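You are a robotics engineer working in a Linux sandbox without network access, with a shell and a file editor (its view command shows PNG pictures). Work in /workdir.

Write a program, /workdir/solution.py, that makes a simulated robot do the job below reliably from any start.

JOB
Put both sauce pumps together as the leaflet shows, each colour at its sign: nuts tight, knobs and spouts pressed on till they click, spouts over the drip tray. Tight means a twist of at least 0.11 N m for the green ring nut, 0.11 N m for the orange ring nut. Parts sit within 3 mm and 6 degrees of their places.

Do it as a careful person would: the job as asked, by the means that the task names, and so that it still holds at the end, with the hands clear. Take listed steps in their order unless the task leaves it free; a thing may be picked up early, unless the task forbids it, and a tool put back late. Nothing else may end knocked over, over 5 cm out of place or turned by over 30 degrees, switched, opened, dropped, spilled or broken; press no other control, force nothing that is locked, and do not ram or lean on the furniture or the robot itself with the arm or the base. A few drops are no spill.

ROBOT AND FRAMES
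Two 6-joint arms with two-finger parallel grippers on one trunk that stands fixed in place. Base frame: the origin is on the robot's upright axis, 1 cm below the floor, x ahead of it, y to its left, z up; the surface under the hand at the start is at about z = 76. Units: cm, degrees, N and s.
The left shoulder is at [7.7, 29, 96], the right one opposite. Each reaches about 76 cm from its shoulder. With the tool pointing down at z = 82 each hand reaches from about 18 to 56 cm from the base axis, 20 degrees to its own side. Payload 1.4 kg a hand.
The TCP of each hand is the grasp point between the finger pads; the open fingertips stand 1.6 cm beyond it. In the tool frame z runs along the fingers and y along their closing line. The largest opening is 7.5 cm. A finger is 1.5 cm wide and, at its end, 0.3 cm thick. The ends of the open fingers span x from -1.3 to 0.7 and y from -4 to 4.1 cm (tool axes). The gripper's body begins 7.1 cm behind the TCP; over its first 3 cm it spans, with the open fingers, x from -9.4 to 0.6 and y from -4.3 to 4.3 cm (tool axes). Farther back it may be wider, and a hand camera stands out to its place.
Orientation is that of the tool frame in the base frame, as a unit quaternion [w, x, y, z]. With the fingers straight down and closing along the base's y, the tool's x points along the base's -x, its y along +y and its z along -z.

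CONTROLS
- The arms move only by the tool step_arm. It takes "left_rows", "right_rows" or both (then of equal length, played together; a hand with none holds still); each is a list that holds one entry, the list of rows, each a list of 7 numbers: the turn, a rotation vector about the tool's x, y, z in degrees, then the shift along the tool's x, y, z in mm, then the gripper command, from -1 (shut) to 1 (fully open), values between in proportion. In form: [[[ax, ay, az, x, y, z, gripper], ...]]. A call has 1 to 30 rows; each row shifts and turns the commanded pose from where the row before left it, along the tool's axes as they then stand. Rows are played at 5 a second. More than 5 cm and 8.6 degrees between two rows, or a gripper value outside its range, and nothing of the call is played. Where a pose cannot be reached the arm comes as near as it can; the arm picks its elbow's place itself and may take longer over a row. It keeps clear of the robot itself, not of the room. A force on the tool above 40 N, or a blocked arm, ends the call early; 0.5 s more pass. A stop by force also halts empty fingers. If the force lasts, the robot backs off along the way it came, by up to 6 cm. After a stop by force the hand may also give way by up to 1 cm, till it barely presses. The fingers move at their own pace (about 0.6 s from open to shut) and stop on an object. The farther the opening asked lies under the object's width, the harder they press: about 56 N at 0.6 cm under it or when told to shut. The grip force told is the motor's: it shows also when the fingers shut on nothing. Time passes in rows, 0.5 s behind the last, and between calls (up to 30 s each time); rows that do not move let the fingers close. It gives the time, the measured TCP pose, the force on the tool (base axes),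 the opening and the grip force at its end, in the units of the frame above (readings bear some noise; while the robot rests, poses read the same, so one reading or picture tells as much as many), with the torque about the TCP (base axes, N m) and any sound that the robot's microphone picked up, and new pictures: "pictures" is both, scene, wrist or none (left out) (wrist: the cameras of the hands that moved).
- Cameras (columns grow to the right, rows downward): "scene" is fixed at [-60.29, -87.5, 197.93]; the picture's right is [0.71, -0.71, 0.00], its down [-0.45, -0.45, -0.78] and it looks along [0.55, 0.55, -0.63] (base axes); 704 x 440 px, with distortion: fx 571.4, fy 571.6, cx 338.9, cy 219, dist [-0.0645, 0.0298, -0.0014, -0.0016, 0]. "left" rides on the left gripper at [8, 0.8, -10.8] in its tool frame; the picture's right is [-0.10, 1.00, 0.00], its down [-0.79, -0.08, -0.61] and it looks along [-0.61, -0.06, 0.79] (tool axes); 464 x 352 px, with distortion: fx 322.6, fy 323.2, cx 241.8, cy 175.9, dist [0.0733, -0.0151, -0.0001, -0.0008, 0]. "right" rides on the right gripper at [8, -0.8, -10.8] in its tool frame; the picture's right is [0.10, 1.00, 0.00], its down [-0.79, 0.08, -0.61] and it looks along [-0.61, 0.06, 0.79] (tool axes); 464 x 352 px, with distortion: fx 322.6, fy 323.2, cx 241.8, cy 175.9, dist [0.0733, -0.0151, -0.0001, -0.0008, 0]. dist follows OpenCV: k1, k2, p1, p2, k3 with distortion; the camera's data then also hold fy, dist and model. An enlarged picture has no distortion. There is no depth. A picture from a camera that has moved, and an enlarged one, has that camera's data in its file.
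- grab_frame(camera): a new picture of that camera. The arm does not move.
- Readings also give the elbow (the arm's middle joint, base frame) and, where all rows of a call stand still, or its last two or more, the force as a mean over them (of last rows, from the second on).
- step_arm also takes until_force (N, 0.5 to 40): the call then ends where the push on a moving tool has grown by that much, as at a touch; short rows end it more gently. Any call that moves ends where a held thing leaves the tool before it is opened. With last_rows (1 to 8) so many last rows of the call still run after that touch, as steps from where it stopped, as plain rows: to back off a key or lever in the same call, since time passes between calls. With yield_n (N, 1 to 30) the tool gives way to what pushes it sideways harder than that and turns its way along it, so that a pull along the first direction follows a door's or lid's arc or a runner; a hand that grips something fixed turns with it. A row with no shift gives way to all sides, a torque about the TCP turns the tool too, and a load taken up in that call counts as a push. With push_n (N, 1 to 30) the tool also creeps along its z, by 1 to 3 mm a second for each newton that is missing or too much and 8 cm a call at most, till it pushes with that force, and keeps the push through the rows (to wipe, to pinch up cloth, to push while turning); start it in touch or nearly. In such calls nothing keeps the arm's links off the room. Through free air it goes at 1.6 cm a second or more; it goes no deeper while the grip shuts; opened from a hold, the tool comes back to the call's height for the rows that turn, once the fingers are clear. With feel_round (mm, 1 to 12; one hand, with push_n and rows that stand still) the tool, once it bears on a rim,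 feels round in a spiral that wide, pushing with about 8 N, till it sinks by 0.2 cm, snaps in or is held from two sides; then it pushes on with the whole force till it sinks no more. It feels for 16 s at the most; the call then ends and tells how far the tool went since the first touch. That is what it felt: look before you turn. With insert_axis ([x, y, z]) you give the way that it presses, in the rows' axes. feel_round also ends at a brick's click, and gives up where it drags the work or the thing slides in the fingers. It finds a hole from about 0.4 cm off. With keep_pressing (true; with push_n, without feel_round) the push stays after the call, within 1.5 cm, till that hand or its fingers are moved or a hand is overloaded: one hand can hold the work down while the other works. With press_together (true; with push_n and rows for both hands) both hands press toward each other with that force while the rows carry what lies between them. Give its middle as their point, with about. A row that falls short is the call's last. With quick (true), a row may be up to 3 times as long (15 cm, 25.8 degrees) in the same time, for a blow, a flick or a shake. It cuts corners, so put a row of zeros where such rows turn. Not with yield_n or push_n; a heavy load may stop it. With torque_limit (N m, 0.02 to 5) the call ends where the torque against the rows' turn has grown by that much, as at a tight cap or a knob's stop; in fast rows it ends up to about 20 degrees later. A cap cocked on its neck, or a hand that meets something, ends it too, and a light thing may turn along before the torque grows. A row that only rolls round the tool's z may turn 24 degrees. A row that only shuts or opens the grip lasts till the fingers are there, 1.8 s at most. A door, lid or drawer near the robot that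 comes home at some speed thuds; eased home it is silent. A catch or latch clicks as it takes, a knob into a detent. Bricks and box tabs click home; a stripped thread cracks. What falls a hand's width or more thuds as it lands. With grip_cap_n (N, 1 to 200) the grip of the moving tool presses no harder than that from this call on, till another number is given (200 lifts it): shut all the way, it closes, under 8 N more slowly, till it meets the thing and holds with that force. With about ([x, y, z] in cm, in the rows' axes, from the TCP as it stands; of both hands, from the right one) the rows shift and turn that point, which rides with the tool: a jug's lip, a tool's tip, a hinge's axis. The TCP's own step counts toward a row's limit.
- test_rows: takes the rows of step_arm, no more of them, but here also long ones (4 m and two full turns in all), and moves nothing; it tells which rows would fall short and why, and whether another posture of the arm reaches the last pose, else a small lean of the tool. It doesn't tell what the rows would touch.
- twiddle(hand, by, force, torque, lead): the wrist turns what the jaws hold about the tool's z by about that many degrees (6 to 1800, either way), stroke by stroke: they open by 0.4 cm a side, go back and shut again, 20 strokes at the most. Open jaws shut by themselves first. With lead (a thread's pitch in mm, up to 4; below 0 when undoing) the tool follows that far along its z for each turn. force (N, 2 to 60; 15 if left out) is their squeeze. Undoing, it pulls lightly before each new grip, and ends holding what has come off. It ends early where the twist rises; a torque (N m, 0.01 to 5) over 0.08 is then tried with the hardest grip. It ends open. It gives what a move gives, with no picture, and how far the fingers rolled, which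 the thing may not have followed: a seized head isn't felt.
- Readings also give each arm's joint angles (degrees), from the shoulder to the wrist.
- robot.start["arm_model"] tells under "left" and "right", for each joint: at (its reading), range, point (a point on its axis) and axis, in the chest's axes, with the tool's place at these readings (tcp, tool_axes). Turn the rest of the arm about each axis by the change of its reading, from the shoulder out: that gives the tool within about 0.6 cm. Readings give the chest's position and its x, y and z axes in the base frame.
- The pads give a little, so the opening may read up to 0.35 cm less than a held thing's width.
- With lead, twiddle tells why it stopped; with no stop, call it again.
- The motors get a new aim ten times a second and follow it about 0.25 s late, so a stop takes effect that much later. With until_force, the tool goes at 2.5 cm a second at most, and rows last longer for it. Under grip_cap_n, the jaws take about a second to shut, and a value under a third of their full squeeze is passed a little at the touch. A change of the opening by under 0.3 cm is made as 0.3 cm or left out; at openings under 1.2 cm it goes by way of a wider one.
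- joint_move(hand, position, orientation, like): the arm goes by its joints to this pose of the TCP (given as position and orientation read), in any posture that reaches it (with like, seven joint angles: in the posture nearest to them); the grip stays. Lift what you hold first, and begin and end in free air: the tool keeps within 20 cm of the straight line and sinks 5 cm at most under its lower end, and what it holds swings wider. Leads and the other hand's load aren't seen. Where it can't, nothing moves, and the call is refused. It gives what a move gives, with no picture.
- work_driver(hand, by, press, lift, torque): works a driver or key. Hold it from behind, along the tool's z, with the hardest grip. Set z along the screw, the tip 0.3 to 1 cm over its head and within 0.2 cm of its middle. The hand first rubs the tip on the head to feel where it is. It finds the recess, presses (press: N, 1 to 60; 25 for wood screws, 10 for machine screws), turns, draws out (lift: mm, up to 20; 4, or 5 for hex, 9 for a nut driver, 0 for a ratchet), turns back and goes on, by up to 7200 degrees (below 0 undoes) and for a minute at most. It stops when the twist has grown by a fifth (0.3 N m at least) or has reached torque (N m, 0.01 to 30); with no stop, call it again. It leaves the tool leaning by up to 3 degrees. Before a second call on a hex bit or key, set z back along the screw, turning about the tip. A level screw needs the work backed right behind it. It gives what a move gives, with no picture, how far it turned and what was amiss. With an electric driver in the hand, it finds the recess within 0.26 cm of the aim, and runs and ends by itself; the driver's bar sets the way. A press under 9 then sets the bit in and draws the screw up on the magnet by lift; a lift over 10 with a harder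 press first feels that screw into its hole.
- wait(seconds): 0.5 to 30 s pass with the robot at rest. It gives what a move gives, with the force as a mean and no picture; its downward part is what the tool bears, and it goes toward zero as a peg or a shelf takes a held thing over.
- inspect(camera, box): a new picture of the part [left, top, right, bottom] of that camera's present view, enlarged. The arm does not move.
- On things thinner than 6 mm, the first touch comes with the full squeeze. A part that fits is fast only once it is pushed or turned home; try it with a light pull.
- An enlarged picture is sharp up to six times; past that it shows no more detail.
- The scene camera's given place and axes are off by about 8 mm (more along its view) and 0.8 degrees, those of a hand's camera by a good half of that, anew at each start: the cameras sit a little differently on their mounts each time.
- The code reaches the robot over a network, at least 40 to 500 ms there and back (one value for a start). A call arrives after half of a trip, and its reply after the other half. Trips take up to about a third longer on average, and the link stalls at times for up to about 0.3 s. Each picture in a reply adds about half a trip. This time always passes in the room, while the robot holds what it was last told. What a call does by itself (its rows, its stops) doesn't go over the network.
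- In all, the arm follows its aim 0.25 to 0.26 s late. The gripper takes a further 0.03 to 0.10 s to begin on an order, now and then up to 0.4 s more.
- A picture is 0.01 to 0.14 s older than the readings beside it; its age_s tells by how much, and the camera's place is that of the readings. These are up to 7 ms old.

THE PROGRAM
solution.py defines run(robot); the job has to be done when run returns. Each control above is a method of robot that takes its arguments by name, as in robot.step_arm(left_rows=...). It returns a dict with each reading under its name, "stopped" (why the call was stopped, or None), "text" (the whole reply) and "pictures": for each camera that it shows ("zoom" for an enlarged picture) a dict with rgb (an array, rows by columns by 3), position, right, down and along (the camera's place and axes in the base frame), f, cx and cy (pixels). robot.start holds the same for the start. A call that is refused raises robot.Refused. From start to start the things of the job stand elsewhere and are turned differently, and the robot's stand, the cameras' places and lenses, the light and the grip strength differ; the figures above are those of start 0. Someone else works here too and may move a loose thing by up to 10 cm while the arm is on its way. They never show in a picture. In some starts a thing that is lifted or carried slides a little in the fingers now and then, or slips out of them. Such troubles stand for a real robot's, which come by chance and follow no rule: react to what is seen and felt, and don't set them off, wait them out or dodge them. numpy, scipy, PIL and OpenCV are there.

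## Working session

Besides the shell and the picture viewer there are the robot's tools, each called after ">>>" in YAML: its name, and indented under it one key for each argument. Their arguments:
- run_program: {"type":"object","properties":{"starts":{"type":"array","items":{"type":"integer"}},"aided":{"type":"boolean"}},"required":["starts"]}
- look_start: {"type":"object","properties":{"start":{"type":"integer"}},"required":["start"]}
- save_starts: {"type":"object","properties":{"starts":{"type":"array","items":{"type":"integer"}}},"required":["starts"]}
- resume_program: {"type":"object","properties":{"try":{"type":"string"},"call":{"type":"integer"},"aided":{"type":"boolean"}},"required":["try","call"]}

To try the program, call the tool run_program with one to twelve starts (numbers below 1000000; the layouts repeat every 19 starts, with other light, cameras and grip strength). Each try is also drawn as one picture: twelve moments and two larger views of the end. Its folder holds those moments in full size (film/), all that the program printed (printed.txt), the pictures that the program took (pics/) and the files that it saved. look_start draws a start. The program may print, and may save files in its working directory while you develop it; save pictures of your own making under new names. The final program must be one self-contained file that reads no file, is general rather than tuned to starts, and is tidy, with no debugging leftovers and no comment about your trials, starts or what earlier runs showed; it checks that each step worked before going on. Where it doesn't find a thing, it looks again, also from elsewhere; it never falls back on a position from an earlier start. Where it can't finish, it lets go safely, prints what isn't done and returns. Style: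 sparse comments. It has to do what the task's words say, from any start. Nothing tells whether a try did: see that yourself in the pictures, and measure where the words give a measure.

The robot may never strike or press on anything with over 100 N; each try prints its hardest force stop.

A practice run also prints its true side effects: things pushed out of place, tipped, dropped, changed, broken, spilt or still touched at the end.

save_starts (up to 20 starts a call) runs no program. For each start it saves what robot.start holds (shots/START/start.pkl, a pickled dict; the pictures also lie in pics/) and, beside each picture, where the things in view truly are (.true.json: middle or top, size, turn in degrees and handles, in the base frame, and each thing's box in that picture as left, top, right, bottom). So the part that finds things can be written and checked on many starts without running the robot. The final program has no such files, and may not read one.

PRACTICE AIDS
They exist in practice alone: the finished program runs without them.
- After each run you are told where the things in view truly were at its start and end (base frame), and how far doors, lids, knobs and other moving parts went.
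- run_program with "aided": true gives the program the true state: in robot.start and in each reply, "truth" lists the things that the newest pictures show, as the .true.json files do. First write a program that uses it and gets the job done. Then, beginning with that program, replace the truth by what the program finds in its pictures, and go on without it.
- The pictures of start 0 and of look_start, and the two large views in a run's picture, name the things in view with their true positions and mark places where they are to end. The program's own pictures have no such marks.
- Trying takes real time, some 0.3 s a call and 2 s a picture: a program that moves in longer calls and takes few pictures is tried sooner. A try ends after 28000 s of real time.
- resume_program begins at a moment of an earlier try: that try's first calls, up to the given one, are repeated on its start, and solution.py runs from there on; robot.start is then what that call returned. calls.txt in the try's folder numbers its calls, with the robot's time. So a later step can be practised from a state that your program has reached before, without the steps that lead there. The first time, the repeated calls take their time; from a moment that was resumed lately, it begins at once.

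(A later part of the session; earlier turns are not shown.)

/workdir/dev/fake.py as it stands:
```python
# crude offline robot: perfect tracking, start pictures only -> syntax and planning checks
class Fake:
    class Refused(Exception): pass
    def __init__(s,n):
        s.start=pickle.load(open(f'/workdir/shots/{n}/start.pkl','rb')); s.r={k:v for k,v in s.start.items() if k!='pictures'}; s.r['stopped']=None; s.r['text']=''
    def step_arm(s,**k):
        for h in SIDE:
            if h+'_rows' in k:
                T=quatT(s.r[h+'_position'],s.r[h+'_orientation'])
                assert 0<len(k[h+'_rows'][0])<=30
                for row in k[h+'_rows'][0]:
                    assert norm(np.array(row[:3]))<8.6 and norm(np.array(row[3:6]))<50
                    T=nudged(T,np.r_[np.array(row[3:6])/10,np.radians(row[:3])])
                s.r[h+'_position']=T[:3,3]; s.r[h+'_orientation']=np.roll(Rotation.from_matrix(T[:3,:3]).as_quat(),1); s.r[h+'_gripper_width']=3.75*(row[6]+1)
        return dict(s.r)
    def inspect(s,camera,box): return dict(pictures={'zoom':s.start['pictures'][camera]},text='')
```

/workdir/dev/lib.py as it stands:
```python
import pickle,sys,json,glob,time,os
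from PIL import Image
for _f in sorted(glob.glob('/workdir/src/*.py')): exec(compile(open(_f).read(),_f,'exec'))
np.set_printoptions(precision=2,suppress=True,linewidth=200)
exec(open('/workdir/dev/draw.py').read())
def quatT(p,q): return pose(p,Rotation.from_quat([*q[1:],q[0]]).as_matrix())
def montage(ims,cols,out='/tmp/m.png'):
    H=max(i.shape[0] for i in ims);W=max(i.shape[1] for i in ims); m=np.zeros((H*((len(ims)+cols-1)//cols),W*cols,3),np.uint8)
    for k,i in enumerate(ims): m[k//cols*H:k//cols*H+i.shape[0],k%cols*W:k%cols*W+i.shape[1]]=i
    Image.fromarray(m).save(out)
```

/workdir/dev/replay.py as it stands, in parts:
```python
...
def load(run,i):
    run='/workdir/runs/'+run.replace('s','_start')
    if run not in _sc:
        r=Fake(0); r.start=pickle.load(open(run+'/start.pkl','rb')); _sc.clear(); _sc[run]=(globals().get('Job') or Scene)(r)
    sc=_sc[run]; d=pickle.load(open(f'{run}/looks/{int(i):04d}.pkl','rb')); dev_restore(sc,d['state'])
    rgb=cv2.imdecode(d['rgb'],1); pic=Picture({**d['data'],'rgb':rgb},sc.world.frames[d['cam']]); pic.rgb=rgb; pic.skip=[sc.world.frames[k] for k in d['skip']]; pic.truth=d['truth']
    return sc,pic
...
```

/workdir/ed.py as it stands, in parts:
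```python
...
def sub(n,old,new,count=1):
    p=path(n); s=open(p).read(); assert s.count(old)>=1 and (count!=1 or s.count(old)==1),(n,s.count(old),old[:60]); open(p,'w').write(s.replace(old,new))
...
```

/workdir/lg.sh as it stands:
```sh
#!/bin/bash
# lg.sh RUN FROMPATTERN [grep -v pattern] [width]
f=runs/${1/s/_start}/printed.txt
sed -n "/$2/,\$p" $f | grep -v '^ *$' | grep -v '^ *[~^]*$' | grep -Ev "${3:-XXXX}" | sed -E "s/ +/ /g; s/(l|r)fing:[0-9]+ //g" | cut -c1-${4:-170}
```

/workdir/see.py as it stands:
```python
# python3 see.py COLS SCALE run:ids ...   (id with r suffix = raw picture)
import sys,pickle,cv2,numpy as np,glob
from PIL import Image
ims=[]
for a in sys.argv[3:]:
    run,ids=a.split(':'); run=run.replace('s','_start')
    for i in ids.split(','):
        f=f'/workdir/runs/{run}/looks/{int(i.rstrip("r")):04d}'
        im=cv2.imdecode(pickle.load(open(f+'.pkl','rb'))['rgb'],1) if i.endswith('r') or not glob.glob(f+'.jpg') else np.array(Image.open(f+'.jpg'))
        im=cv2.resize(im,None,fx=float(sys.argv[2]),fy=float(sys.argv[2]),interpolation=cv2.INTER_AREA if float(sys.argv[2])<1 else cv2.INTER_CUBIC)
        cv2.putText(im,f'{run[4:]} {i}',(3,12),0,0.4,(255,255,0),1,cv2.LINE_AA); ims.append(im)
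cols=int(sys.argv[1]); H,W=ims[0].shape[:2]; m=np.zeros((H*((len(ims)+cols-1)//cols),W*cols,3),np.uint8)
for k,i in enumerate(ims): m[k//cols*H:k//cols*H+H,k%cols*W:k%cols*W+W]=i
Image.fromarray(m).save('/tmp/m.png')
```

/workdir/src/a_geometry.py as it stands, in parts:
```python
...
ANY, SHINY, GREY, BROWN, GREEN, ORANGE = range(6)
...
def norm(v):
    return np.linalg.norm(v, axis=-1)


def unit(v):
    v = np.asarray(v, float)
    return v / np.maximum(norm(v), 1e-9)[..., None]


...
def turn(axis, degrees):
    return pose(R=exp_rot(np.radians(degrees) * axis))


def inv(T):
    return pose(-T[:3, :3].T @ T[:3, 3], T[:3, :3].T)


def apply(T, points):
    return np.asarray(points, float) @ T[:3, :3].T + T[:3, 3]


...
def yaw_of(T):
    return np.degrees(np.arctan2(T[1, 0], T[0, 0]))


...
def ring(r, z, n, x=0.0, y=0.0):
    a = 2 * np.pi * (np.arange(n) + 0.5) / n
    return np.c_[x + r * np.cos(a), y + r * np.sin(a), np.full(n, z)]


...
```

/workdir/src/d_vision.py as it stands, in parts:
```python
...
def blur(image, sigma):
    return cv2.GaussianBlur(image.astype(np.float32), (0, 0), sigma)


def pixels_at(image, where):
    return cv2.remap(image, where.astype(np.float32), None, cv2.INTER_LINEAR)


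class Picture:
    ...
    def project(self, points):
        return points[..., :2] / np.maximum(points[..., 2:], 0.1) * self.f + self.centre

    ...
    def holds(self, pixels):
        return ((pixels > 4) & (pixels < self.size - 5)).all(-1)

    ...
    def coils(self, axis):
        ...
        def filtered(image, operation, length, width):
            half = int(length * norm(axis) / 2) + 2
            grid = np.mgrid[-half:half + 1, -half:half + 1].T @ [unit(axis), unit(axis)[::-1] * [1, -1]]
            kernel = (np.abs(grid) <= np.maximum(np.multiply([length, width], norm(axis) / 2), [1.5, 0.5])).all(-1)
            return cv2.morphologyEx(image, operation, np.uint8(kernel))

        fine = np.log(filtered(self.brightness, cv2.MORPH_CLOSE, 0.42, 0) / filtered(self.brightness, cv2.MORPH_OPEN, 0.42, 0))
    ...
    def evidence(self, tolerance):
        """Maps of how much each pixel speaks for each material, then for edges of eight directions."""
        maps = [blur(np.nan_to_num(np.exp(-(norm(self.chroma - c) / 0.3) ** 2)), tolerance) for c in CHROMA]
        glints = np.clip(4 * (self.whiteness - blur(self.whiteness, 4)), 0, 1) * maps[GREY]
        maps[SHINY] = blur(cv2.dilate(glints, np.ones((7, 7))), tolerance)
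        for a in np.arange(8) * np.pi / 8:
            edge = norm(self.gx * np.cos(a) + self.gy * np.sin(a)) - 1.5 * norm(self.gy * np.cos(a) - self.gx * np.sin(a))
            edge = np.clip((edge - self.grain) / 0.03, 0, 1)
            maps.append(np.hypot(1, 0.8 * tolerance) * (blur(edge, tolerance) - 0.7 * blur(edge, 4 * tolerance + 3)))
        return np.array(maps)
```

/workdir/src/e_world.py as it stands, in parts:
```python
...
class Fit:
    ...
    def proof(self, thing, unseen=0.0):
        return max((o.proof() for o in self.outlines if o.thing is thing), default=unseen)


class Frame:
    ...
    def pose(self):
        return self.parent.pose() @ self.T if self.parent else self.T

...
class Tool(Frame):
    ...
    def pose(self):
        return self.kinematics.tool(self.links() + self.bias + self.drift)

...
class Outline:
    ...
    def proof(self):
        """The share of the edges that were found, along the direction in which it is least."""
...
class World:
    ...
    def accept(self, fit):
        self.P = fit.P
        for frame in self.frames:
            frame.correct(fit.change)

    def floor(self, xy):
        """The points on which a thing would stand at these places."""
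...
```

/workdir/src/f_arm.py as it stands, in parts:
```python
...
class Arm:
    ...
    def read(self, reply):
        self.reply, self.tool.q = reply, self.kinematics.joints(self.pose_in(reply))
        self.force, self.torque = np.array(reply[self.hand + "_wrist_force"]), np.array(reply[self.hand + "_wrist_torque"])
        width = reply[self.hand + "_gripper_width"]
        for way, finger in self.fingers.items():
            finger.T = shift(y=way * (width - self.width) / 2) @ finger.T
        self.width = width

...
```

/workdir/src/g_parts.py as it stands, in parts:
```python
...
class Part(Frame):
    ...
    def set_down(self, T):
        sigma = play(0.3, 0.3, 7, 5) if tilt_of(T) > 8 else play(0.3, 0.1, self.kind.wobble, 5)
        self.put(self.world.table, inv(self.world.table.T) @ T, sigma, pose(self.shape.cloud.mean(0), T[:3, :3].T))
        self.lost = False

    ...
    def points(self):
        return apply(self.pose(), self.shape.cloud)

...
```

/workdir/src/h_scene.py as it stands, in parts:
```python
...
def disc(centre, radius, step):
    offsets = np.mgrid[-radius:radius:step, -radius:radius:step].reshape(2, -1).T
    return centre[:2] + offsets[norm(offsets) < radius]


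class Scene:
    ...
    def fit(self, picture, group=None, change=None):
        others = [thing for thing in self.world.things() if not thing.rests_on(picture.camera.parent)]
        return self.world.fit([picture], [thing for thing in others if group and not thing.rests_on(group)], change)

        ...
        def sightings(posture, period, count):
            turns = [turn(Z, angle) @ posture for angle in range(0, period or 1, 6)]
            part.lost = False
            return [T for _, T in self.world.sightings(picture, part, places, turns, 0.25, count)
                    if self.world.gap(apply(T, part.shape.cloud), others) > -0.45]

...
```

```bash
cd /workdir && ls runs/029_start21/looks | head -80 | tr '\n' ' '; echo; ./lg.sh 029s21 'dropped orange spring' 'XXXX' 170 | head -60; cat src/b_shapes.py | sed -n 1,196p
```

```text
0006.jpg 0006.pkl 0008.jpg 0008.pkl 0010.jpg 0010.pkl 0012.jpg 0012.pkl 0014.jpg 0014.pkl 0016.jpg 0016.pkl 0018.jpg 0018.pkl 0023.jpg 0023.pkl 0025.jpg 0025.pkl 0027.jpg 0027.pkl 0029.jpg 0029.pkl 0031.jpg 0031.pkl 0033.jpg 0033.pkl 0035.jpg 0035.pkl 0038.jpg 0038.pkl 0039.jpg 0039.pkl 0041.jpg 0041.pkl 0042.jpg 0042.pkl 0045.jpg 0045.pkl 0046.jpg 0046.pkl 0048.jpg 0048.pkl 0049.jpg 0049.pkl 0052.jpg 0052.pkl 0053.jpg 0053.pkl 0055.jpg 0055.pkl 0056.jpg 0056.pkl 0059.jpg 0059.pkl 0060.jpg 0060.pkl 0062.jpg 0062.pkl 0063.jpg 0063.pkl 0066.jpg 0066.pkl 0068.jpg 0068.pkl 0077.jpg 0077.pkl 0078.jpg 0078.pkl 0079.jpg 0079.pkl 0083.jpg 0083.pkl 0084.jpg 0084.pkl 0086.jpg 0086.pkl 0087.jpg 0087.pkl 0092.jpg 0092.pkl 
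== dropped orange spring @call 167 t=308 real=382
Trouble: the orange spring is not in the right hand.
 grip[168] right (3.4000000000000004,) width 3.43 F [-0.4 -1.6 0.7] grip 0.0
 move[169] right err [ 0.12 -0.17 -0.13] F [-0.2 -0.2 -0.5] M [ 0.01 -0.05 -0.01]
 travel[170] right to [ 33.92 -22.03 96.54] err [ 0.1 -0.08 0.12] q [18. 9. 6. 67. 0. -3.]
 look 171 r x1.0 stat:61 gtray:67 gjar:39 otray:75 ojar:56 olid:76 obarr:71 oball:38 opist:70 onut:67 ocoll:64 oknob:75 ospou:66
 sees[172] orange spring False 0.10 [ 42.27 -21.11 77.79] yaw 1.2 tilt 38.4
 sees[173] orange spring False 0.00 [38.19 -4.79 76.29] yaw 3.1 tilt 81.4
 sees[174] orange spring False 0.00 [42.24 -3.75 76.92] yaw 2.0 tilt 100.6
 travel[175] right to [ 33.89 -16.75 96.53] err [-0.01 0.03 0.05] q [24. 12. 4. 68. -2. 38.]
 look 176 r x1.0 stat:60 otray:78 ojar:35 olid:73 obarr:50 oball:25 opist:75 onut:66 ocoll:68 oknob:75
 sees[177] orange spring False 0.00 [ 42.6 -21.62 77.95] yaw 4.2 tilt 41.8
 sees[178] orange spring False 0.03 [38.44 -9.31 74.76] yaw 0.0 tilt 0.4
 sees[179] orange spring False 0.03 [41.16 -9.16 75.41] yaw -0.0 tilt 0.0
 sees[180] orange spring False 0.01 [42.23 -6.4 76.36] yaw 96.4 tilt 84.6
 sees[181] orange spring False 0.03 [41.96 -4.92 76.6 ] yaw -86.5 tilt 94.3
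 sees[182] orange spring False 0.05 [41.85 -0.94 76.35] yaw -88.0 tilt 87.2
 travel[183] right to [ 32.88 -14.08 97.51] err [ 0.01 -0.14 0. ] q [33. 14. -1. 70. 1. -3.]
 look 184 r x1.0 stat:66 gtray:69 gjar:76 gbarr:68 gball:64 gspri:67 gknob:78 otray:73 ojar:53 olid:68 obarr:60 oball:35 opist:72 oknob:80
 sees[185] orange spring False 0.13 [42.18 -3.08 75.38] yaw 0.0 tilt 0.0
 sees[186] orange spring False 0.03 [37.81 -3.16 75.96] yaw 0.5 tilt 82.0
 sees[187] orange spring False 0.28 [41.99 -3.69 76.5 ] yaw -87.0 tilt 99.2
 sees[188] orange spring False 0.00 [42.17 -3.03 76.68] yaw 10.8 tilt 96.7
 travel[189] right to [ 47.01 -24.25 96.52] err [-0.15 0.05 0.17] q [ 11. 38. -35. 79. 3. -25.]
 look 190 r x1.0 stat:65 gjar:57 otray:82 ojar:52 olid:66 opist:66
 sees[191] orange spring False 0.00 [39.59 -8.14 75.36] yaw 0.1 tilt 0.1
 sees[192] orange spring False 0.03 [39.63 -9.2 75.38] yaw 0.0 tilt 0.0
 sees[193] orange spring False 0.00 [40.09 -9.42 76.38] yaw 3.2 tilt 89.2
 sees[194] orange spring False 0.00 [42.49 -9.17 76.33] yaw -176.3 tilt 89.2
 sees[195] orange spring False 0.00 [44.07 -9.13 76.43] yaw 4.7 tilt 90.7
 travel[196] right to [ 34.01 -34.27 96.51] err [-0.26 0.36 -0.14] q [ -4. 8. 9. 68. 3. -26.]
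 look 197 r x1.0 stat:66 otray:76 ojar:69 oball:39 opist:74 onut:54 ocoll:66 oknob:77 ospou:65
 sees[198] orange spring False 0.01 [43.01 -6.03 76.51] yaw 0.6 tilt 93.7
 sees[199] orange spring False 0.03 [42.88 -7.26 76.51] yaw -0.6 tilt 94.0
 sees[200] orange spring False 0.01 [42.75 -9.76 76.71] yaw -2.4 tilt 98.8
 travel[201] right to [ 23.5 -21.32 95.99] err [ 0. -0.3 -0.12] q [ 25. -12. 30. 66. -2. 22.]
 look 202 r x1.0 stat:56 otray:72 oball:49 opist:76 ocoll:71 oknob:76
 sees[203] orange spring False 0.04 [37.92 -2.08 76.09] yaw -7.0 tilt 79.8
 sees[204] orange spring False 0.00 [39.01 -5.57 76.54] yaw -89.4 tilt 94.0
 sees[205] orange spring False 0.00 [42.01 -2.51 76.24] yaw 164.8 tilt 85.7
 travel[206] right to [ 29.26 -11.24 95.99] err [ 0.3 -0.02 0.06] q [41. 12. 5. 66. 0. -3.]
 look 207 r x1.0 stat:66 gtray:80 gjar:61 glid:36 gball:53 otray:68 ojar:47 olid:71 oball:57 opist:73
 sees[208] orange spring False 0.07 [41.99 -2.89 75.37] yaw -0.0 tilt 0.0
 sees[209] orange spring False 0.01 [38.09 -1.21 76.05] yaw 6.8 tilt 82.2
 sees[210] orange spring False 0.00 [42.13 -1.08 76.48] yaw 7.8 tilt 95.7
 sees[211] orange spring False 0.00 [38.17 -2.59 76.1 ] yaw 10.5 tilt 79.3
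 travel[212] right to [ 29.92 -29.81 96.47] err [ 0.13 -0.11 -0. ] q [ 5. -2. 19. 66. 3. -27.]
 look 213 r x1.0 stat:74 gtray:69 gbarr:55 gball:58 otray:72 ojar:58 olid:76 obarr:53 oball:43 opist:72 onut:49 ocoll:73 oknob:75 ospou:39
 sees[214] orange spring False 0.10 [ 39.5 -25.15 74.36] yaw 0.0 tilt 0.0
 travel[215] right to [ 40.19 -14.85 96.46] err [0.01 0.15 0.02] q [ 24. 27. -17. 73. -2. 32.]
 look 216 r x1.0 stat:70 otray:81 ojar:39 olid:73 obarr:60 opist:74 onut:65 ocoll:69 oknob:78 ospou:54
 sees[217] orange spring False 0.39 [ 40.46 -23.38 74.31] yaw 0.0 tilt 0.4
 sees[218] orange spring False 0.11 [42.08 -3.75 76.52] yaw -89.3 tilt 93.7
 sees[219] orange spring False 0.03 [42.06 -0.81 76.24] yaw -84.5 tilt 88.0
 sees[220] orange spring False 0.00 [ 71.79 -21.95 74.84] yaw -106.0 tilt 78.4
 travel[221] right to [ 41.76 -35.41 95.96] err [ 0.06 -0.15 0.21] q [ -7. 25. -13. 71. 1. -3.]
 look 222 r x1.0 otray:78 opist:71 onut:56 oknob:79 ospou:55
 sees[223] orange spring False 0.01 [ 54.78 -60.15 73.87] yaw -0.0 tilt 0.0
 sees[224] orange spring False 0.05 [ 53.78 -55.98 73.87] yaw -0.0 tilt 0.0
 sees[225] orange spring False 0.00 [ 70.99 -47.17 74.94] yaw -92.0 tilt 93.4


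POCKET_X, POCKET_Y, HOLE_X, SOCKET_X = 3.4, 4.8, 2.2, -4.0


def station_shape():
    s = Shape(spacing=0.3)
    s.floor(-10.1, 10.1, -9.2, 9.2, 0, 0.85)
    s.floor(-9.4, -3.8, -8.6, 8.6, 0.85, 1.47)
    s.shade, bars = 1, 1.06 * np.arange(-7, 8)
    for way, end in ((1, -4.25), (-1, -8.85)):
        s.add([[end, y, 1.47] for y in bars], way * Y)
        s.add([[x, y - 0.165 * way, 1.47] for y in bars for x in (-8.3, -6.5, -4.8)], way * X)
    s.shade, s.slack = 0, 0.05
    for y, colour in ((POCKET_Y, GREEN), (-POCKET_Y, ORANGE)):
        pocket = POCKET_X - 6.5, POCKET_X + 6.5, y - 3.3, y + 3.3
        s.material = ANY
        s.walls(*pocket, 0.85, 4.5, 0.3)
        s.frame(*pocket, 4.5, 0.3)
        s.posts(*pocket, 0.85, 4.5, 0.4)
        s.material = colour
        s.box(-3.14, -3.1, y - 3, y + 3, 2.26, 4.26)
        s.line((-3.14, y - 3, 2.26), (-3.14, y + 3, 2.26))
    return s


def stand_shape():
    s = Shape()
    s.body(corners(16.8, 20, -24, 24, 13.3), corners(16.8, 20, -24, 24, 15.5), corners(26, 27, -24, 24, 42))
    s.box(29, 30, -24, 24, 0, 13.3)
    return s


def tray_shape(side):
    s = Shape(BROWN, 0.6)
    for x, y, r, z in ((0, -6.8, 2.0, 1.2), (0, 0, 1.6, 1.0), (2.5, 10.4, 1.01, 2.4), (-9, -7.3, 1.02, 0.3)):
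        s.cylinder(r, 0, z, x, side * y, z > 0.5)
        s.circle(r, z, x, side * y)
    outline = -14.0, 20.75, *sorted([-11.25 * side, 13.67 * side])
    s.slack = 0.1
    s.floor(*outline, -0.5, 0)
    s.walls(*outline, 0, 0.85, 0.4)
    s.frame(*outline, 0.85, 2)
    s.frame(*outline, -0.4, 2)
    return s


def jar_shape(colour):
    s = Shape(GREY, 0.25)
    s.walls(-6, 6, -2.8, 2.8, 0, 8.5, 0.3, 0.2)
    s.box(-5.8, 5.8, -2.6, 2.6, 0, 8.3)
    for foot in corners(-5.72, 5.72, -2.52, 2.52, 0):
        s.limbs(s.spread(foot, foot + 8.5 * Z, 0.4), Z, 0.28)
    s.shade = 1
    s.frame(-6, 6, -2.8, 2.8, 8.5, 0.4)
    s.shade = -1
    s.frame(-5.7, 5.7, -2.5, 2.5, 8.5, 0.3)
    s.shade, s.slack = 0, 0.06
    s.frame(-6, 6, -2.8, 2.8, 0.12, 0.5)
    return s


def lid_shape(colour):
    s = Shape(colour)
    plate = -6.1, 6.1, -2.9, 2.9
    s.floor(*plate, 0.72, 1.5)
    s.box(-5.5, 5.5, -2.3, 2.3, 0, 0.72)
    s.frame(*plate, 0.72)
    s.frame(*plate, 1.5)
    s.posts(*plate, 0.72, 1.5)
    s.hole(1.56, 1.5, HOLE_X)
    for x in (HOLE_X - 2.4, HOLE_X + 2.1):
        s.box(x, x + 0.3, -2, 2, 1.5, 1.9)
    s.cylinder(1.18, 1.5, 2.8, SOCKET_X)
    s.circle(1.18, 1.5, SOCKET_X)
    s.circle(1.18, 2.8, SOCKET_X)
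    return s


def barrel_shape(colour):
    s = Shape()
    s.cylinder(1.5, 0.22, 7.9)
    s.circle(1.5, 0.22)
    s.material = colour
    s.box(-2, 2, -2, 2, 7.9, 8.32)
    s.frame(-2, 2, -2, 2, 7.9)
    s.frame(-2, 2, -2, 2, 8.32)
    s.cylinder(1.49, 8.32, 9.68)
    s.circle(1.49, 8.32)
    s.circle(1.49, 9.68)
    s.hole(1.18, 9.68)
    return s


def ball_shape(colour):
    return Sphere(0.8)


def spring_shape(colour):
    s = Shape(SHINY)
    s.wiry, s.slack, s.shade = True, 0.04, 1
    s.cylinder(1.08, 0, 4.0, outline=False)
    for z, way in ((0.05, 1), (3.95, -1)):
        s.circle(1.1, z)
        s.add(s.spread((0, 0, 0), (0, 0, 4), 0.2), way * Z, 1.09, 0, 1)
    return s


def piston_shape(colour):
    s = Shape(colour)
    s.cylinder(1.12, 0.1, 1.25)
    s.circle(1.12, 0.1)
    s.circle(1.12, 1.25)
    s.material = ANY
    s.cylinder(0.5, 1.4, 8.35)
    s.cone(0.5, 8.35, 0.35, 8.5, outline=False)
    s.circle(0.5, 8.35)
    s.circle(0.35, 8.5)
    return s


def nut_shape(colour):
    s = Shape(colour)
    s.hole(0.54, 1.7)
    s.slack = 0.04
    s.cylinder(1.95, 0, 1.7)
    for z in (0.08, 1.2, 1.66):
        s.circle(1.95, z)
    return s


def collar_shape(colour):
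    s = Shape(GREY)
    s.cylinder(1.1, 0, 1.6)
    s.circle(1.1, 0.08)
    s.shade = 1
    s.circle(1.1, 1.6)
    s.hole(0.62, 1.6)
    return s


def knob_shape(colour):
    s = Shape(colour)
    s.cylinder(1.69, 0.2, 1.93)
    s.circle(1.69, 0.24)
    s.circle(1.69, 1.93)
    arc = np.linspace(0.05, 0.52, 12)
    radii, heights = 3.27 * np.sin(arc), 3.27 * np.cos(arc) - 0.87
    s.limbs(np.outer(heights, Z), Z, radii, 1 / np.tan(arc))
    s.body(ring(1.69, 1.93, 16), ring(1.1, 2.21, 16), ring(0.4, 2.37, 16))
    return s


def spout_shape(colour):
    s = Shape()
    s.cylinder(0.58, 0.15, 4.55)
    s.circle(0.58, 0.15)
    s.limbs(s.spread((-1.08, 0, 5.6), (-3.92, 0, 5.6), 0), X, 0.58)
    s.body(ring(0.58, -1.08, 12, 5.6)[:, ::-1], ring(0.58, -3.92, 12, 5.6)[:, ::-1])
    arc = np.linspace(0.1, np.pi / 2 - 0.1, 8)
    for x, way in ((-1.08, 1), (-3.92, -1)):
        out, along = np.c_[way * np.cos(arc), 0 * arc, np.sin(arc)], np.c_[-way * np.sin(arc), 0 * arc, np.cos(arc)]
        s.limbs([x, 0, 4.52] + 1.08 * out, along, 0.58)
        s.body(ring(0.55, x, 12, 5.6)[:, ::-1], ring(0.55, 4.55, 12, x + 1.08 * way))
    s.material = colour
    s.cylinder(0.69, 3.76, 4.62, -5)
    s.cone(0.42, 3.17, 0.69, 3.76, -5)
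    s.circle(0.69, 4.62, -5)
    s.circle(0.42, 3.17, -5)
    return s


def finger_shape(side):
    def section(x0, x1, thick, z):
        return corners(x0, x1, 0, side * thick, z)

    s = Shape()
    s.body(section(-0.75, 0.65, 0.3, 1.6), section(-4.1, 0.8, 0.8, -2.1))
    s.body(section(-4.1, 0.8, 0.8, -2.1), section(-7.2, 0.9, 1.8, -4.7))
    s.body(section(-7.2, 0.9, 1.8, -4.7), section(-9.3, 0.9, 2.1, -5.4), section(-9.3, 0.9, 2.4, -6.4))
    s.shade, s.fringe = -side, 0.3
    outline = np.array([[0.76, 0.64, -1.1], [0.65, 0.26, 1.6], [0.65, 0, 1.6], [-0.75, 0, 1.6], [-2.4, 0.05, -0.2]])
    for a, b in zip(outline * [1, side, 1], outline[1:] * [1, side, 1]):
        s.line(a, b, 0.1)
    return s


def hand_shape():
    s = Shape()
    s.fringe = 0.5
    s.box(-9.4, 0.8, -4.3, 4.3, -8.2, -6.2)
    s.cylinder(3.0, -15, -8.2, -4.4, outline=False)
    s.box(-2, 8, -1.8, 1.8, -13, -11.4)
    s.body(ring(1.6, -2, 8, 8.8, -11.6)[:, [0, 2, 1]], ring(1.6, 2, 8, 8.8, -11.6)[:, [0, 2, 1]])
    s.cylinder(7.0, -20, -14.5, -4.4, outline=False)
    return s
```

```bash
cd /workdir && python3 see.py 3 1 029s21:171,172,176,177,216,217 && grep -n "orange.*spring\|spring" runs/029_start21/*.txt | grep -v "sees\|printed" | head
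```

```text
(no output)
```

View /tmp/m.png

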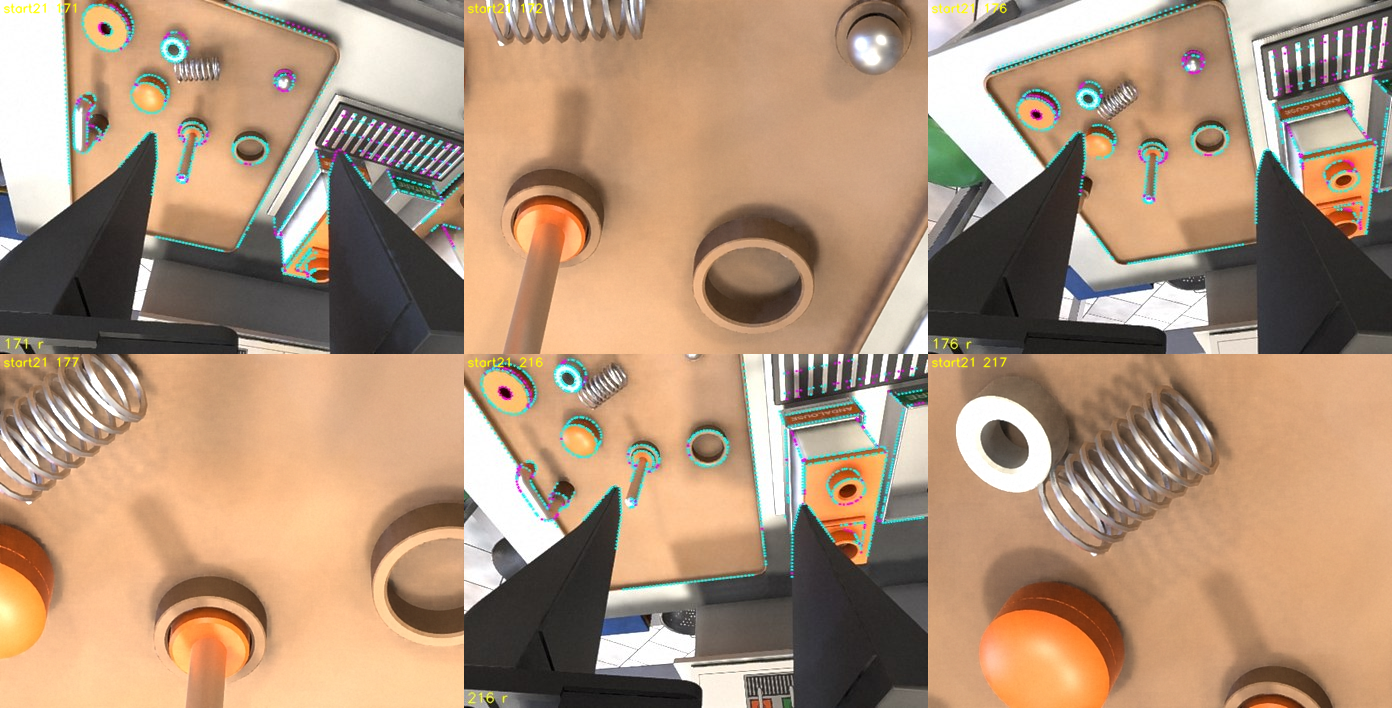

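```bash
cd /workdir && cat > /tmp/t6.py <<'E'
exec(open('/workdir/dev/replay.py').read())
ims=[]
for run,i,n in [('029s21',i,'orange spring') for i in (171,176,197,213,216)]:
    sc,pic=load(run,i); part=[p for p in sc.parts if p.name==n][0]; last=part.pump.tray.pose(); part.lost=True; sc.world.accept(sc.fit(pic)); t=time.time()
    print(i,[(x['centre'],x['tilt'],x.get('turn')) for x in pic.truth or [] if 'spring' in x['name']])
    places=sc.world.floor(disc(last[:3,3],20,0.25))
    places = places[pic.holds(pic.project(apply(inv(pic.camera.pose()), places + part.height / 3 * Z)))]
    part.lost=False
    turns=[turn(Z,a)@part.falls[0] for a in range(0,360,6)]
    S=sc.world.sightings(pic,part,places,turns,0.25,14)
    for s,T in S:
        part.set_down(T); f=sc.fit(pic); print('  ',round(s,3),part.points().mean(0),round(yaw_of(T)),round(f.proof(part),2),[o.coiled for o in f.outlines if o.thing is part])
    m=pic.evidence(1.3); ims+= [pic.rgb, np.dstack([np.uint8(255*np.clip(m[SHINY],0,1))]*3)]
montage(ims,4)
E
python3 /tmp/t6.py
```

```text
171 [([33.5, 20.2, 76.5], 0, None), ([41.8, -23.2, 75.7], 90, None)]
   0.636 [39.34 -8.27 76.44] 96 0.4 [np.False_]
   0.633 [40.45 -4.71 76.44] 6 0.42 [np.False_]
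   0.627 [40.65 -4.63 76.44] -174 0.41 [np.False_]
   0.623 [39.65 -9.39 76.44] 180 0.44 [np.False_]
   0.622 [40.2  -9.45 76.44] 0 0.5 [np.False_]
   0.622 [39.29 -8.81 76.44] -96 0.32 [np.False_]
   0.622 [39.34 -7.02 76.44] 96 0.34 [np.False_]
   0.615 [40.45 -5.96 76.44] 6 0.59 [np.False_]
   0.602 [39.09 -5.77 76.44] 96 0.39 [np.False_]
   0.601 [39.27 -7.07 76.44] -90 0.41 [np.False_]
   0.595 [40.4  -6.88 76.44] -174 0.56 [np.False_]
   0.592 [39.4  -8.14 76.44] 180 0.47 [np.False_]
   0.592 [39.27 -5.32 76.44] -90 0.3 [np.False_]
   0.589 [39.45 -8.45 76.44] 0 0.43 [np.False_]
176 [([33.5, 20.2, 76.5], 0, None), ([41.8, -23.2, 75.7], 90, None)]
   0.636 [42.08 -4.02 76.44] 96 0.35 [np.False_]
   0.621 [42.01 -3.82 76.44] -84 0.36 [np.False_]
   0.62 [42.33 -6.27 76.44] 96 0.37 [np.False_]
   0.618 [39.7  -8.96 76.44] 6 0.32 [np.False_]
   0.608 [42.25 -6.08 76.44] -78 0.41 [np.False_]
   0.599 [42.53 -7.32 76.44] -96 0.37 [np.False_]
   0.598 [39.32 -7.78 76.44] 90 0.44 [np.False_]
   0.593 [39.89 -8.89 76.44] -174 0.47 [np.False_]
   0.59 [39.45 -5.71 76.44] 6 0.42 [np.False_]
   0.587 [39.32 -5.53 76.44] 90 0.42 [np.False_]
   0.585 [42.57 -7.53 76.44] 90 0.35 [np.False_]
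   0.585 [40.64 -4.39 76.44] -174 0.37 [np.False_]
   0.583 [40.7  -6.71 76.44] 6 0.32 [np.False_]
   0.581 [40.45 -4.46 76.44] 6 0.45 [np.False_]
197 [([33.5, 20.2, 76.5], 0, None), ([41.8, -23.2, 75.7], 90, None)]
   0.615 [40.88 -9.65 76.39] 180 0.38 [np.False_]
   0.605 [40.42 -9.69 76.39] -6 0.37 [np.False_]
   0.604 [40.88 -6.15 76.39] 180 0.36 [np.False_]
   0.6 [40.88 -7.4  76.39] 180 0.36 [np.False_]
   0.6 [40.92 -6.91 76.39] -24 0.48 [np.False_]
   0.595 [40.67 -8.19 76.39] -6 0.33 [np.False_]
   0.591 [40.69 -5.37 76.39] -48 0.01 [np.False_]
   0.59 [40.67 -5.2  76.39] 0 0.48 [np.False_]
   0.589 [41.12 -6.21 76.39] 144 0.16 [np.False_]
   0.589 [39.55 -8.03 76.39] 90 0.35 [np.False_]
   0.587 [42.54 -4.07 76.39] -114 0.33 [np.False_]
   0.586 [40.63 -4.9  76.39] 180 0.39 [np.False_]
   0.58 [40.87 -7.46 76.39] 144 0.25 [np.False_]
   0.579 [41.42 -9.7  75.77] 0 0.26 [np.False_]
213 [([33.5, 20.2, 76.5], 0, None), ([41.8, -23.2, 75.7], 90, None)]
   0.596 [ 31.99 -20.59  74.91] -84 0.09 [np.False_]
   0.589 [ 32.24 -23.59  74.91] -84 0.11 [np.False_]
   0.588 [ 32.06 -20.54  74.91] 96 0.1 [np.False_]
   0.58 [ 31.81 -18.04  74.91] 96 0.13 [np.False_]
   0.58 [ 32.06 -21.79  74.91] 96 0.11 [np.False_]
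   0.579 [ 32.31 -23.79  74.91] 96 0.1 [np.False_]
   0.573 [ 31.99 -19.34  74.91] -84 0.16 [np.False_]
   0.569 [ 31.74 -17.34  74.91] -84 0.11 [np.False_]
   0.562 [ 32.24 -22.34  74.91] -84 0.13 [np.False_]
   0.557 [ 32.49 -26.34  74.91] -84 0.11 [np.False_]
   0.542 [ 32.05 -19.29  74.91] 90 0.1 [np.False_]
   0.54 [ 31.81 -16.79  74.91] 96 0.09 [np.False_]
   0.538 [ 32.56 -26.54  74.91] 96 0.11 [np.False_]
   0.537 [ 45.63 -10.16  74.91] 180 0.14 [np.False_]
216 [([33.5, 20.2, 76.5], 0, None), ([41.8, -23.2, 75.7], 90, None)]
   0.561 [42.3  -4.06 76.37] 90 0.41 [np.False_]
   0.558 [42.23 -3.86 76.37] -84 0.26 [np.False_]
   0.555 [42.98 -7.11 76.37] -84 0.37 [np.False_]
   0.551 [42.48 -6.11 76.37] -84 0.42 [np.False_]
   0.544 [42.79 -6.31 76.37] 84 0.34 [np.False_]
   0.537 [ 41.09 -24.54  75.38] 114 0.67 [np.False_]
   0.53 [42.79 -5.06 76.37] 84 0.44 [np.False_]
   0.526 [42.74 -4.85 76.37] -90 0.39 [np.False_]
   0.518 [42.56 -7.8  76.37] 96 0.38 [np.False_]
   0.506 [ 40.95 -24.38  75.38] -60 0.58 [np.False_]
   0.499 [42.73 -8.36 76.37] -84 0.35 [np.False_]
   0.495 [41.87 -8.67 76.37] -174 0.63 [np.False_]
   0.493 [ 41.6  -25.53  75.38] 120 0.46 [np.False_]
   0.489 [42.63 -7.68 76.37] 180 0.32 [np.False_]
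```

View /tmp/m.png

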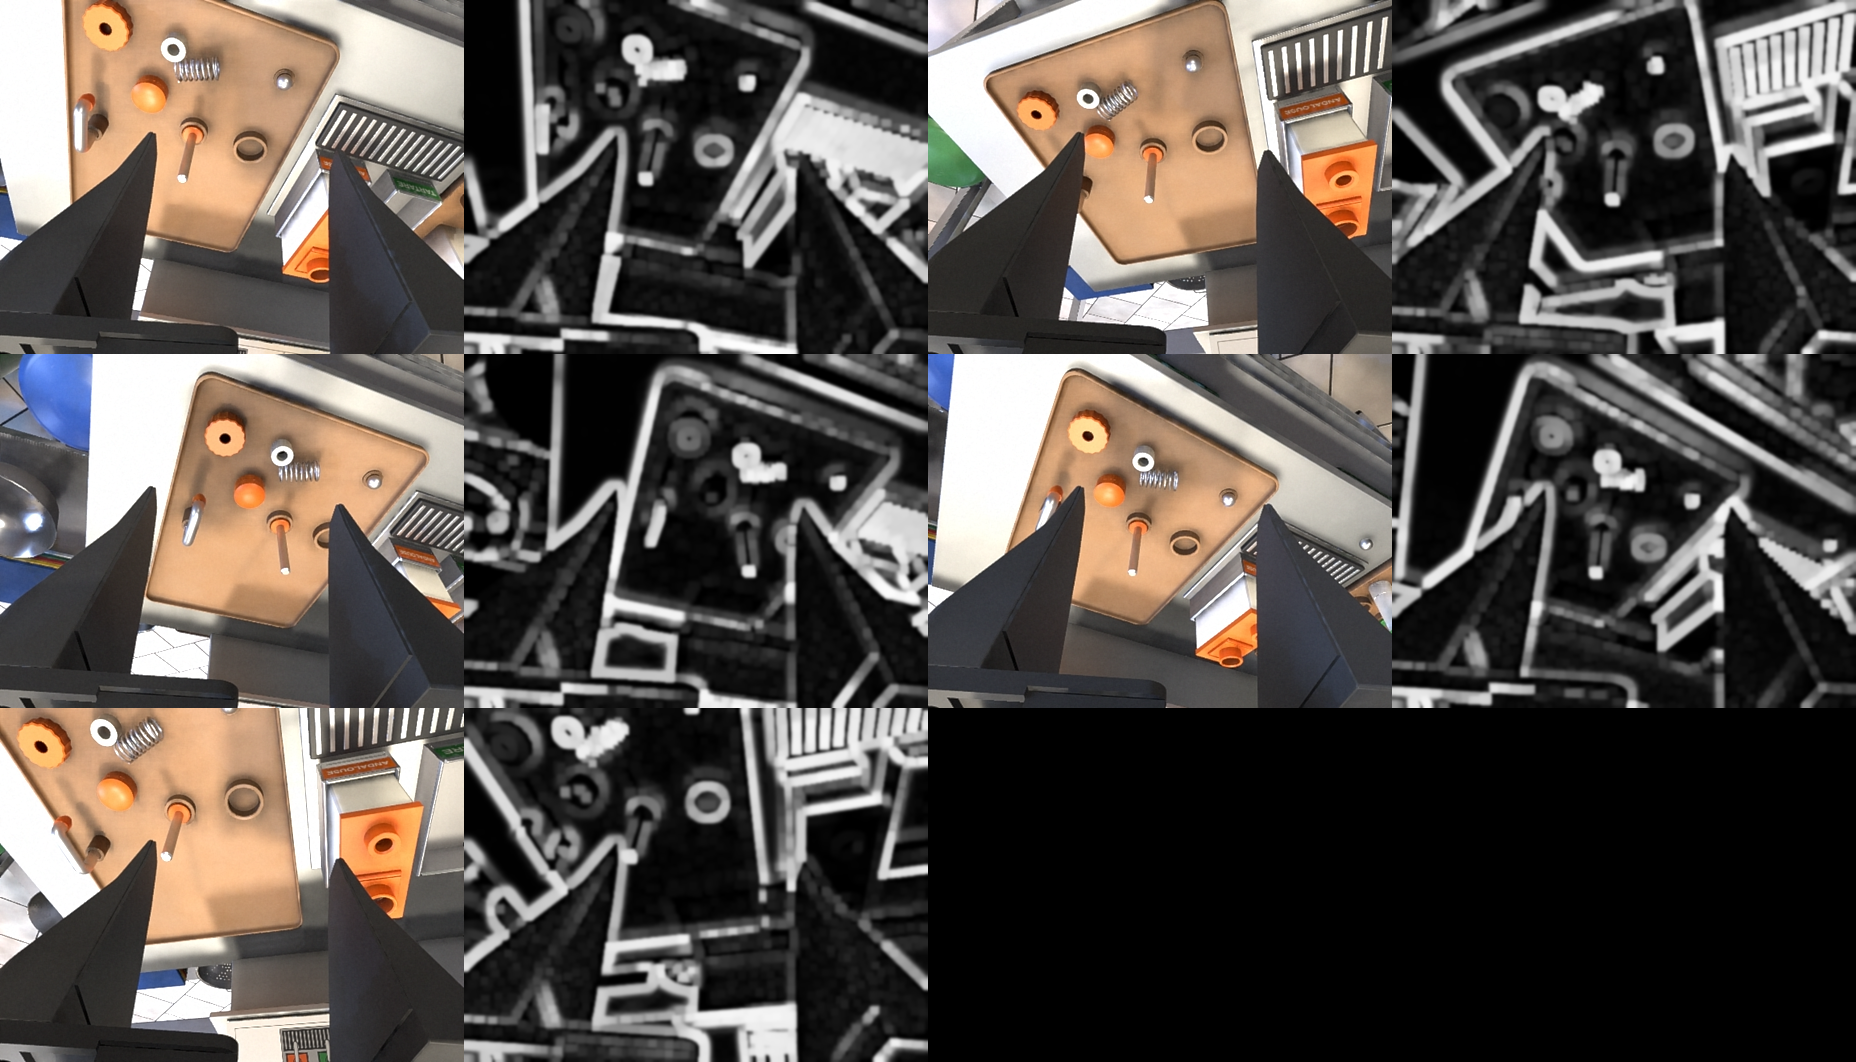

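```bash
cd /workdir && cp -r src src_029 && cat ed.py | head -40 && cat > e.py <<'E'
from ed import *
sub('d','''        glints = np.clip(4 * (self.whiteness - blur(self.whiteness, 4)), 0, 1) * maps[GREY]
''','''        streaks = [cv2.morphologyEx(self.whiteness, cv2.MORPH_OPEN, bar(way[:2], 23, 0)) for way in ring(1, 0, 48)[:24]]
        glints = np.clip(4 * (self.whiteness - np.max(streaks, 0)), 0, 1) * maps[GREY]
''')
sub('d','''def pixels_at(''','''def bar(way, length, width):
    half = int(length / 2) + 2
    grid = np.mgrid[-half:half + 1, -half:half + 1].T @ [way, way[::-1] * [1, -1]]
    return np.uint8((np.abs(grid) <= np.maximum([length / 2, width / 2], [1.5, 0.5])).all(-1))


def pixels_at(''')
sub('d','''            half = int(length * norm(axis) / 2) + 2
            grid = np.mgrid[-half:half + 1, -half:half + 1].T @ [unit(axis), unit(axis)[::-1] * [1, -1]]
            kernel = (np.abs(grid) <= np.maximum(np.multiply([length, width], norm(axis) / 2), [1.5, 0.5])).all(-1)
            return cv2.morphologyEx(image, operation, np.uint8(kernel))
''','''            return cv2.morphologyEx(image, operation, bar(unit(axis), length * norm(axis), width * norm(axis)))
''')
E
python3 e.py && sed -i 's/0.25,14)/0.25,5)/' /tmp/t6.py && python3 /tmp/t6.py; ls dev
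```

```text
# usage inside python: from ed import sub; sub('f_arm', old, new)
import glob
def path(n): 
    g=glob.glob(f'/workdir/src/{n}*.py') or glob.glob(f'/workdir/dev/{n}*.py'); assert len(g)==1,g; return g[0]
def sub(n,old,new,count=1):
    p=path(n); s=open(p).read(); assert s.count(old)>=1 and (count!=1 or s.count(old)==1),(n,s.count(old),old[:60]); open(p,'w').write(s.replace(old,new))
def redo(n,name,new,cls=None):
    """replace a def (method or function) by name"""
    import ast
    p=path(n); s=open(p).read(); t=ast.parse(s); L=s.split('\n')
    scope=[c for c in t.body if isinstance(c,ast.ClassDef) and c.name==cls][0] if cls else t
    f=[x for x in ast.walk(scope) if isinstance(x,(ast.FunctionDef,ast.ClassDef)) and x.name==name]; assert len(f)==1,(name,len(f)); f=f[0]
    a=min([f.lineno]+[d.lineno for d in f.decorator_list])-1
    L[a:f.end_lineno+(0 if new.strip() else 1)]=new.strip('\n').split('\n') if new.strip() else []; open(p,'w').write('\n'.join(L))
171 [([33.5, 20.2, 76.5], 0, None), ([41.8, -23.2, 75.7], 90, None)]
   0.545 [39.34 -7.27 76.44] 96 0.41 [np.False_]
   0.533 [39.34 -6.02 76.44] 96 0.4 [np.False_]
   0.521 [39.27 -6.57 76.44] -90 0.32 [np.False_]
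   0.496 [39.27 -5.32 76.44] -90 0.3 [np.False_]
   0.488 [ 41.12 -24.5   75.45] 114 0.6 [np.False_]
176 [([33.5, 20.2, 76.5], 0, None), ([41.8, -23.2, 75.7], 90, None)]
   0.568 [ 41.12 -24.5   75.46] 120 0.58 [np.False_]
   0.542 [ 40.97 -24.35  75.46] -60 0.59 [np.False_]
   0.465 [ 41.46 -25.36  75.46] -54 0.38 [np.False_]
   0.464 [ 41.62 -25.5   75.46] 120 0.37 [np.False_]
   0.458 [39.34 -6.02 76.44] 102 0.43 [np.False_]
197 [([33.5, 20.2, 76.5], 0, None), ([41.8, -23.2, 75.7], 90, None)]
   0.511 [39.56 -7.77 76.39] 96 0.36 [np.False_]
   0.51 [ 41.07 -24.27  75.4 ] 102 0.43 [np.False_]
   0.501 [ 41.23 -24.08  75.4 ] -78 0.54 [np.False_]
   0.494 [39.26 -7.82 76.39] -96 0.32 [np.False_]
   0.477 [40.87 -7.39 76.39] -174 0.41 [np.False_]
213 [([33.5, 20.2, 76.5], 0, None), ([41.8, -23.2, 75.7], 90, None)]
   0.463 [ 41.33 -24.53  75.4 ] 108 0.35 [np.False_]
   0.451 [ 41.71 -24.36  75.4 ] -66 0.44 [np.False_]
   0.433 [ 40.52 -24.33  75.4 ] -102 0.3 [np.False_]
   0.413 [ 40.81 -25.84  75.4 ] -126 0.29 [np.False_]
   0.405 [ 40.88 -24.48  75.4 ] 144 0.28 [np.False_]
216 [([33.5, 20.2, 76.5], 0, None), ([41.8, -23.2, 75.7], 90, None)]
   0.543 [ 41.1  -24.53  75.38] 120 0.67 [np.False_]
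   0.509 [ 40.95 -24.38  75.38] -60 0.58 [np.False_]
   0.485 [ 41.6  -25.53  75.38] 120 0.46 [np.False_]
   0.478 [ 40.6  -23.53  75.38] 120 0.46 [np.False_]
   0.454 [ 40.45 -23.38  75.38] -60 0.41 [np.False_]
a_geometry_old.py
armfit.py
ba.py
ba1.pkl
ba2.pkl
base0.py
draw.py
dry.py
dry_fall.py
dry_why.py
fake.py
hooks.py
kin0.py
lib.py
proofs.py
replay.py
shapes_fit.py
sights.py
t1.py
t2.py
x_body.py
x_desc.py
x_fall.py
x_first.py
x_nut.py
x_peek.py
x_survey.py
```

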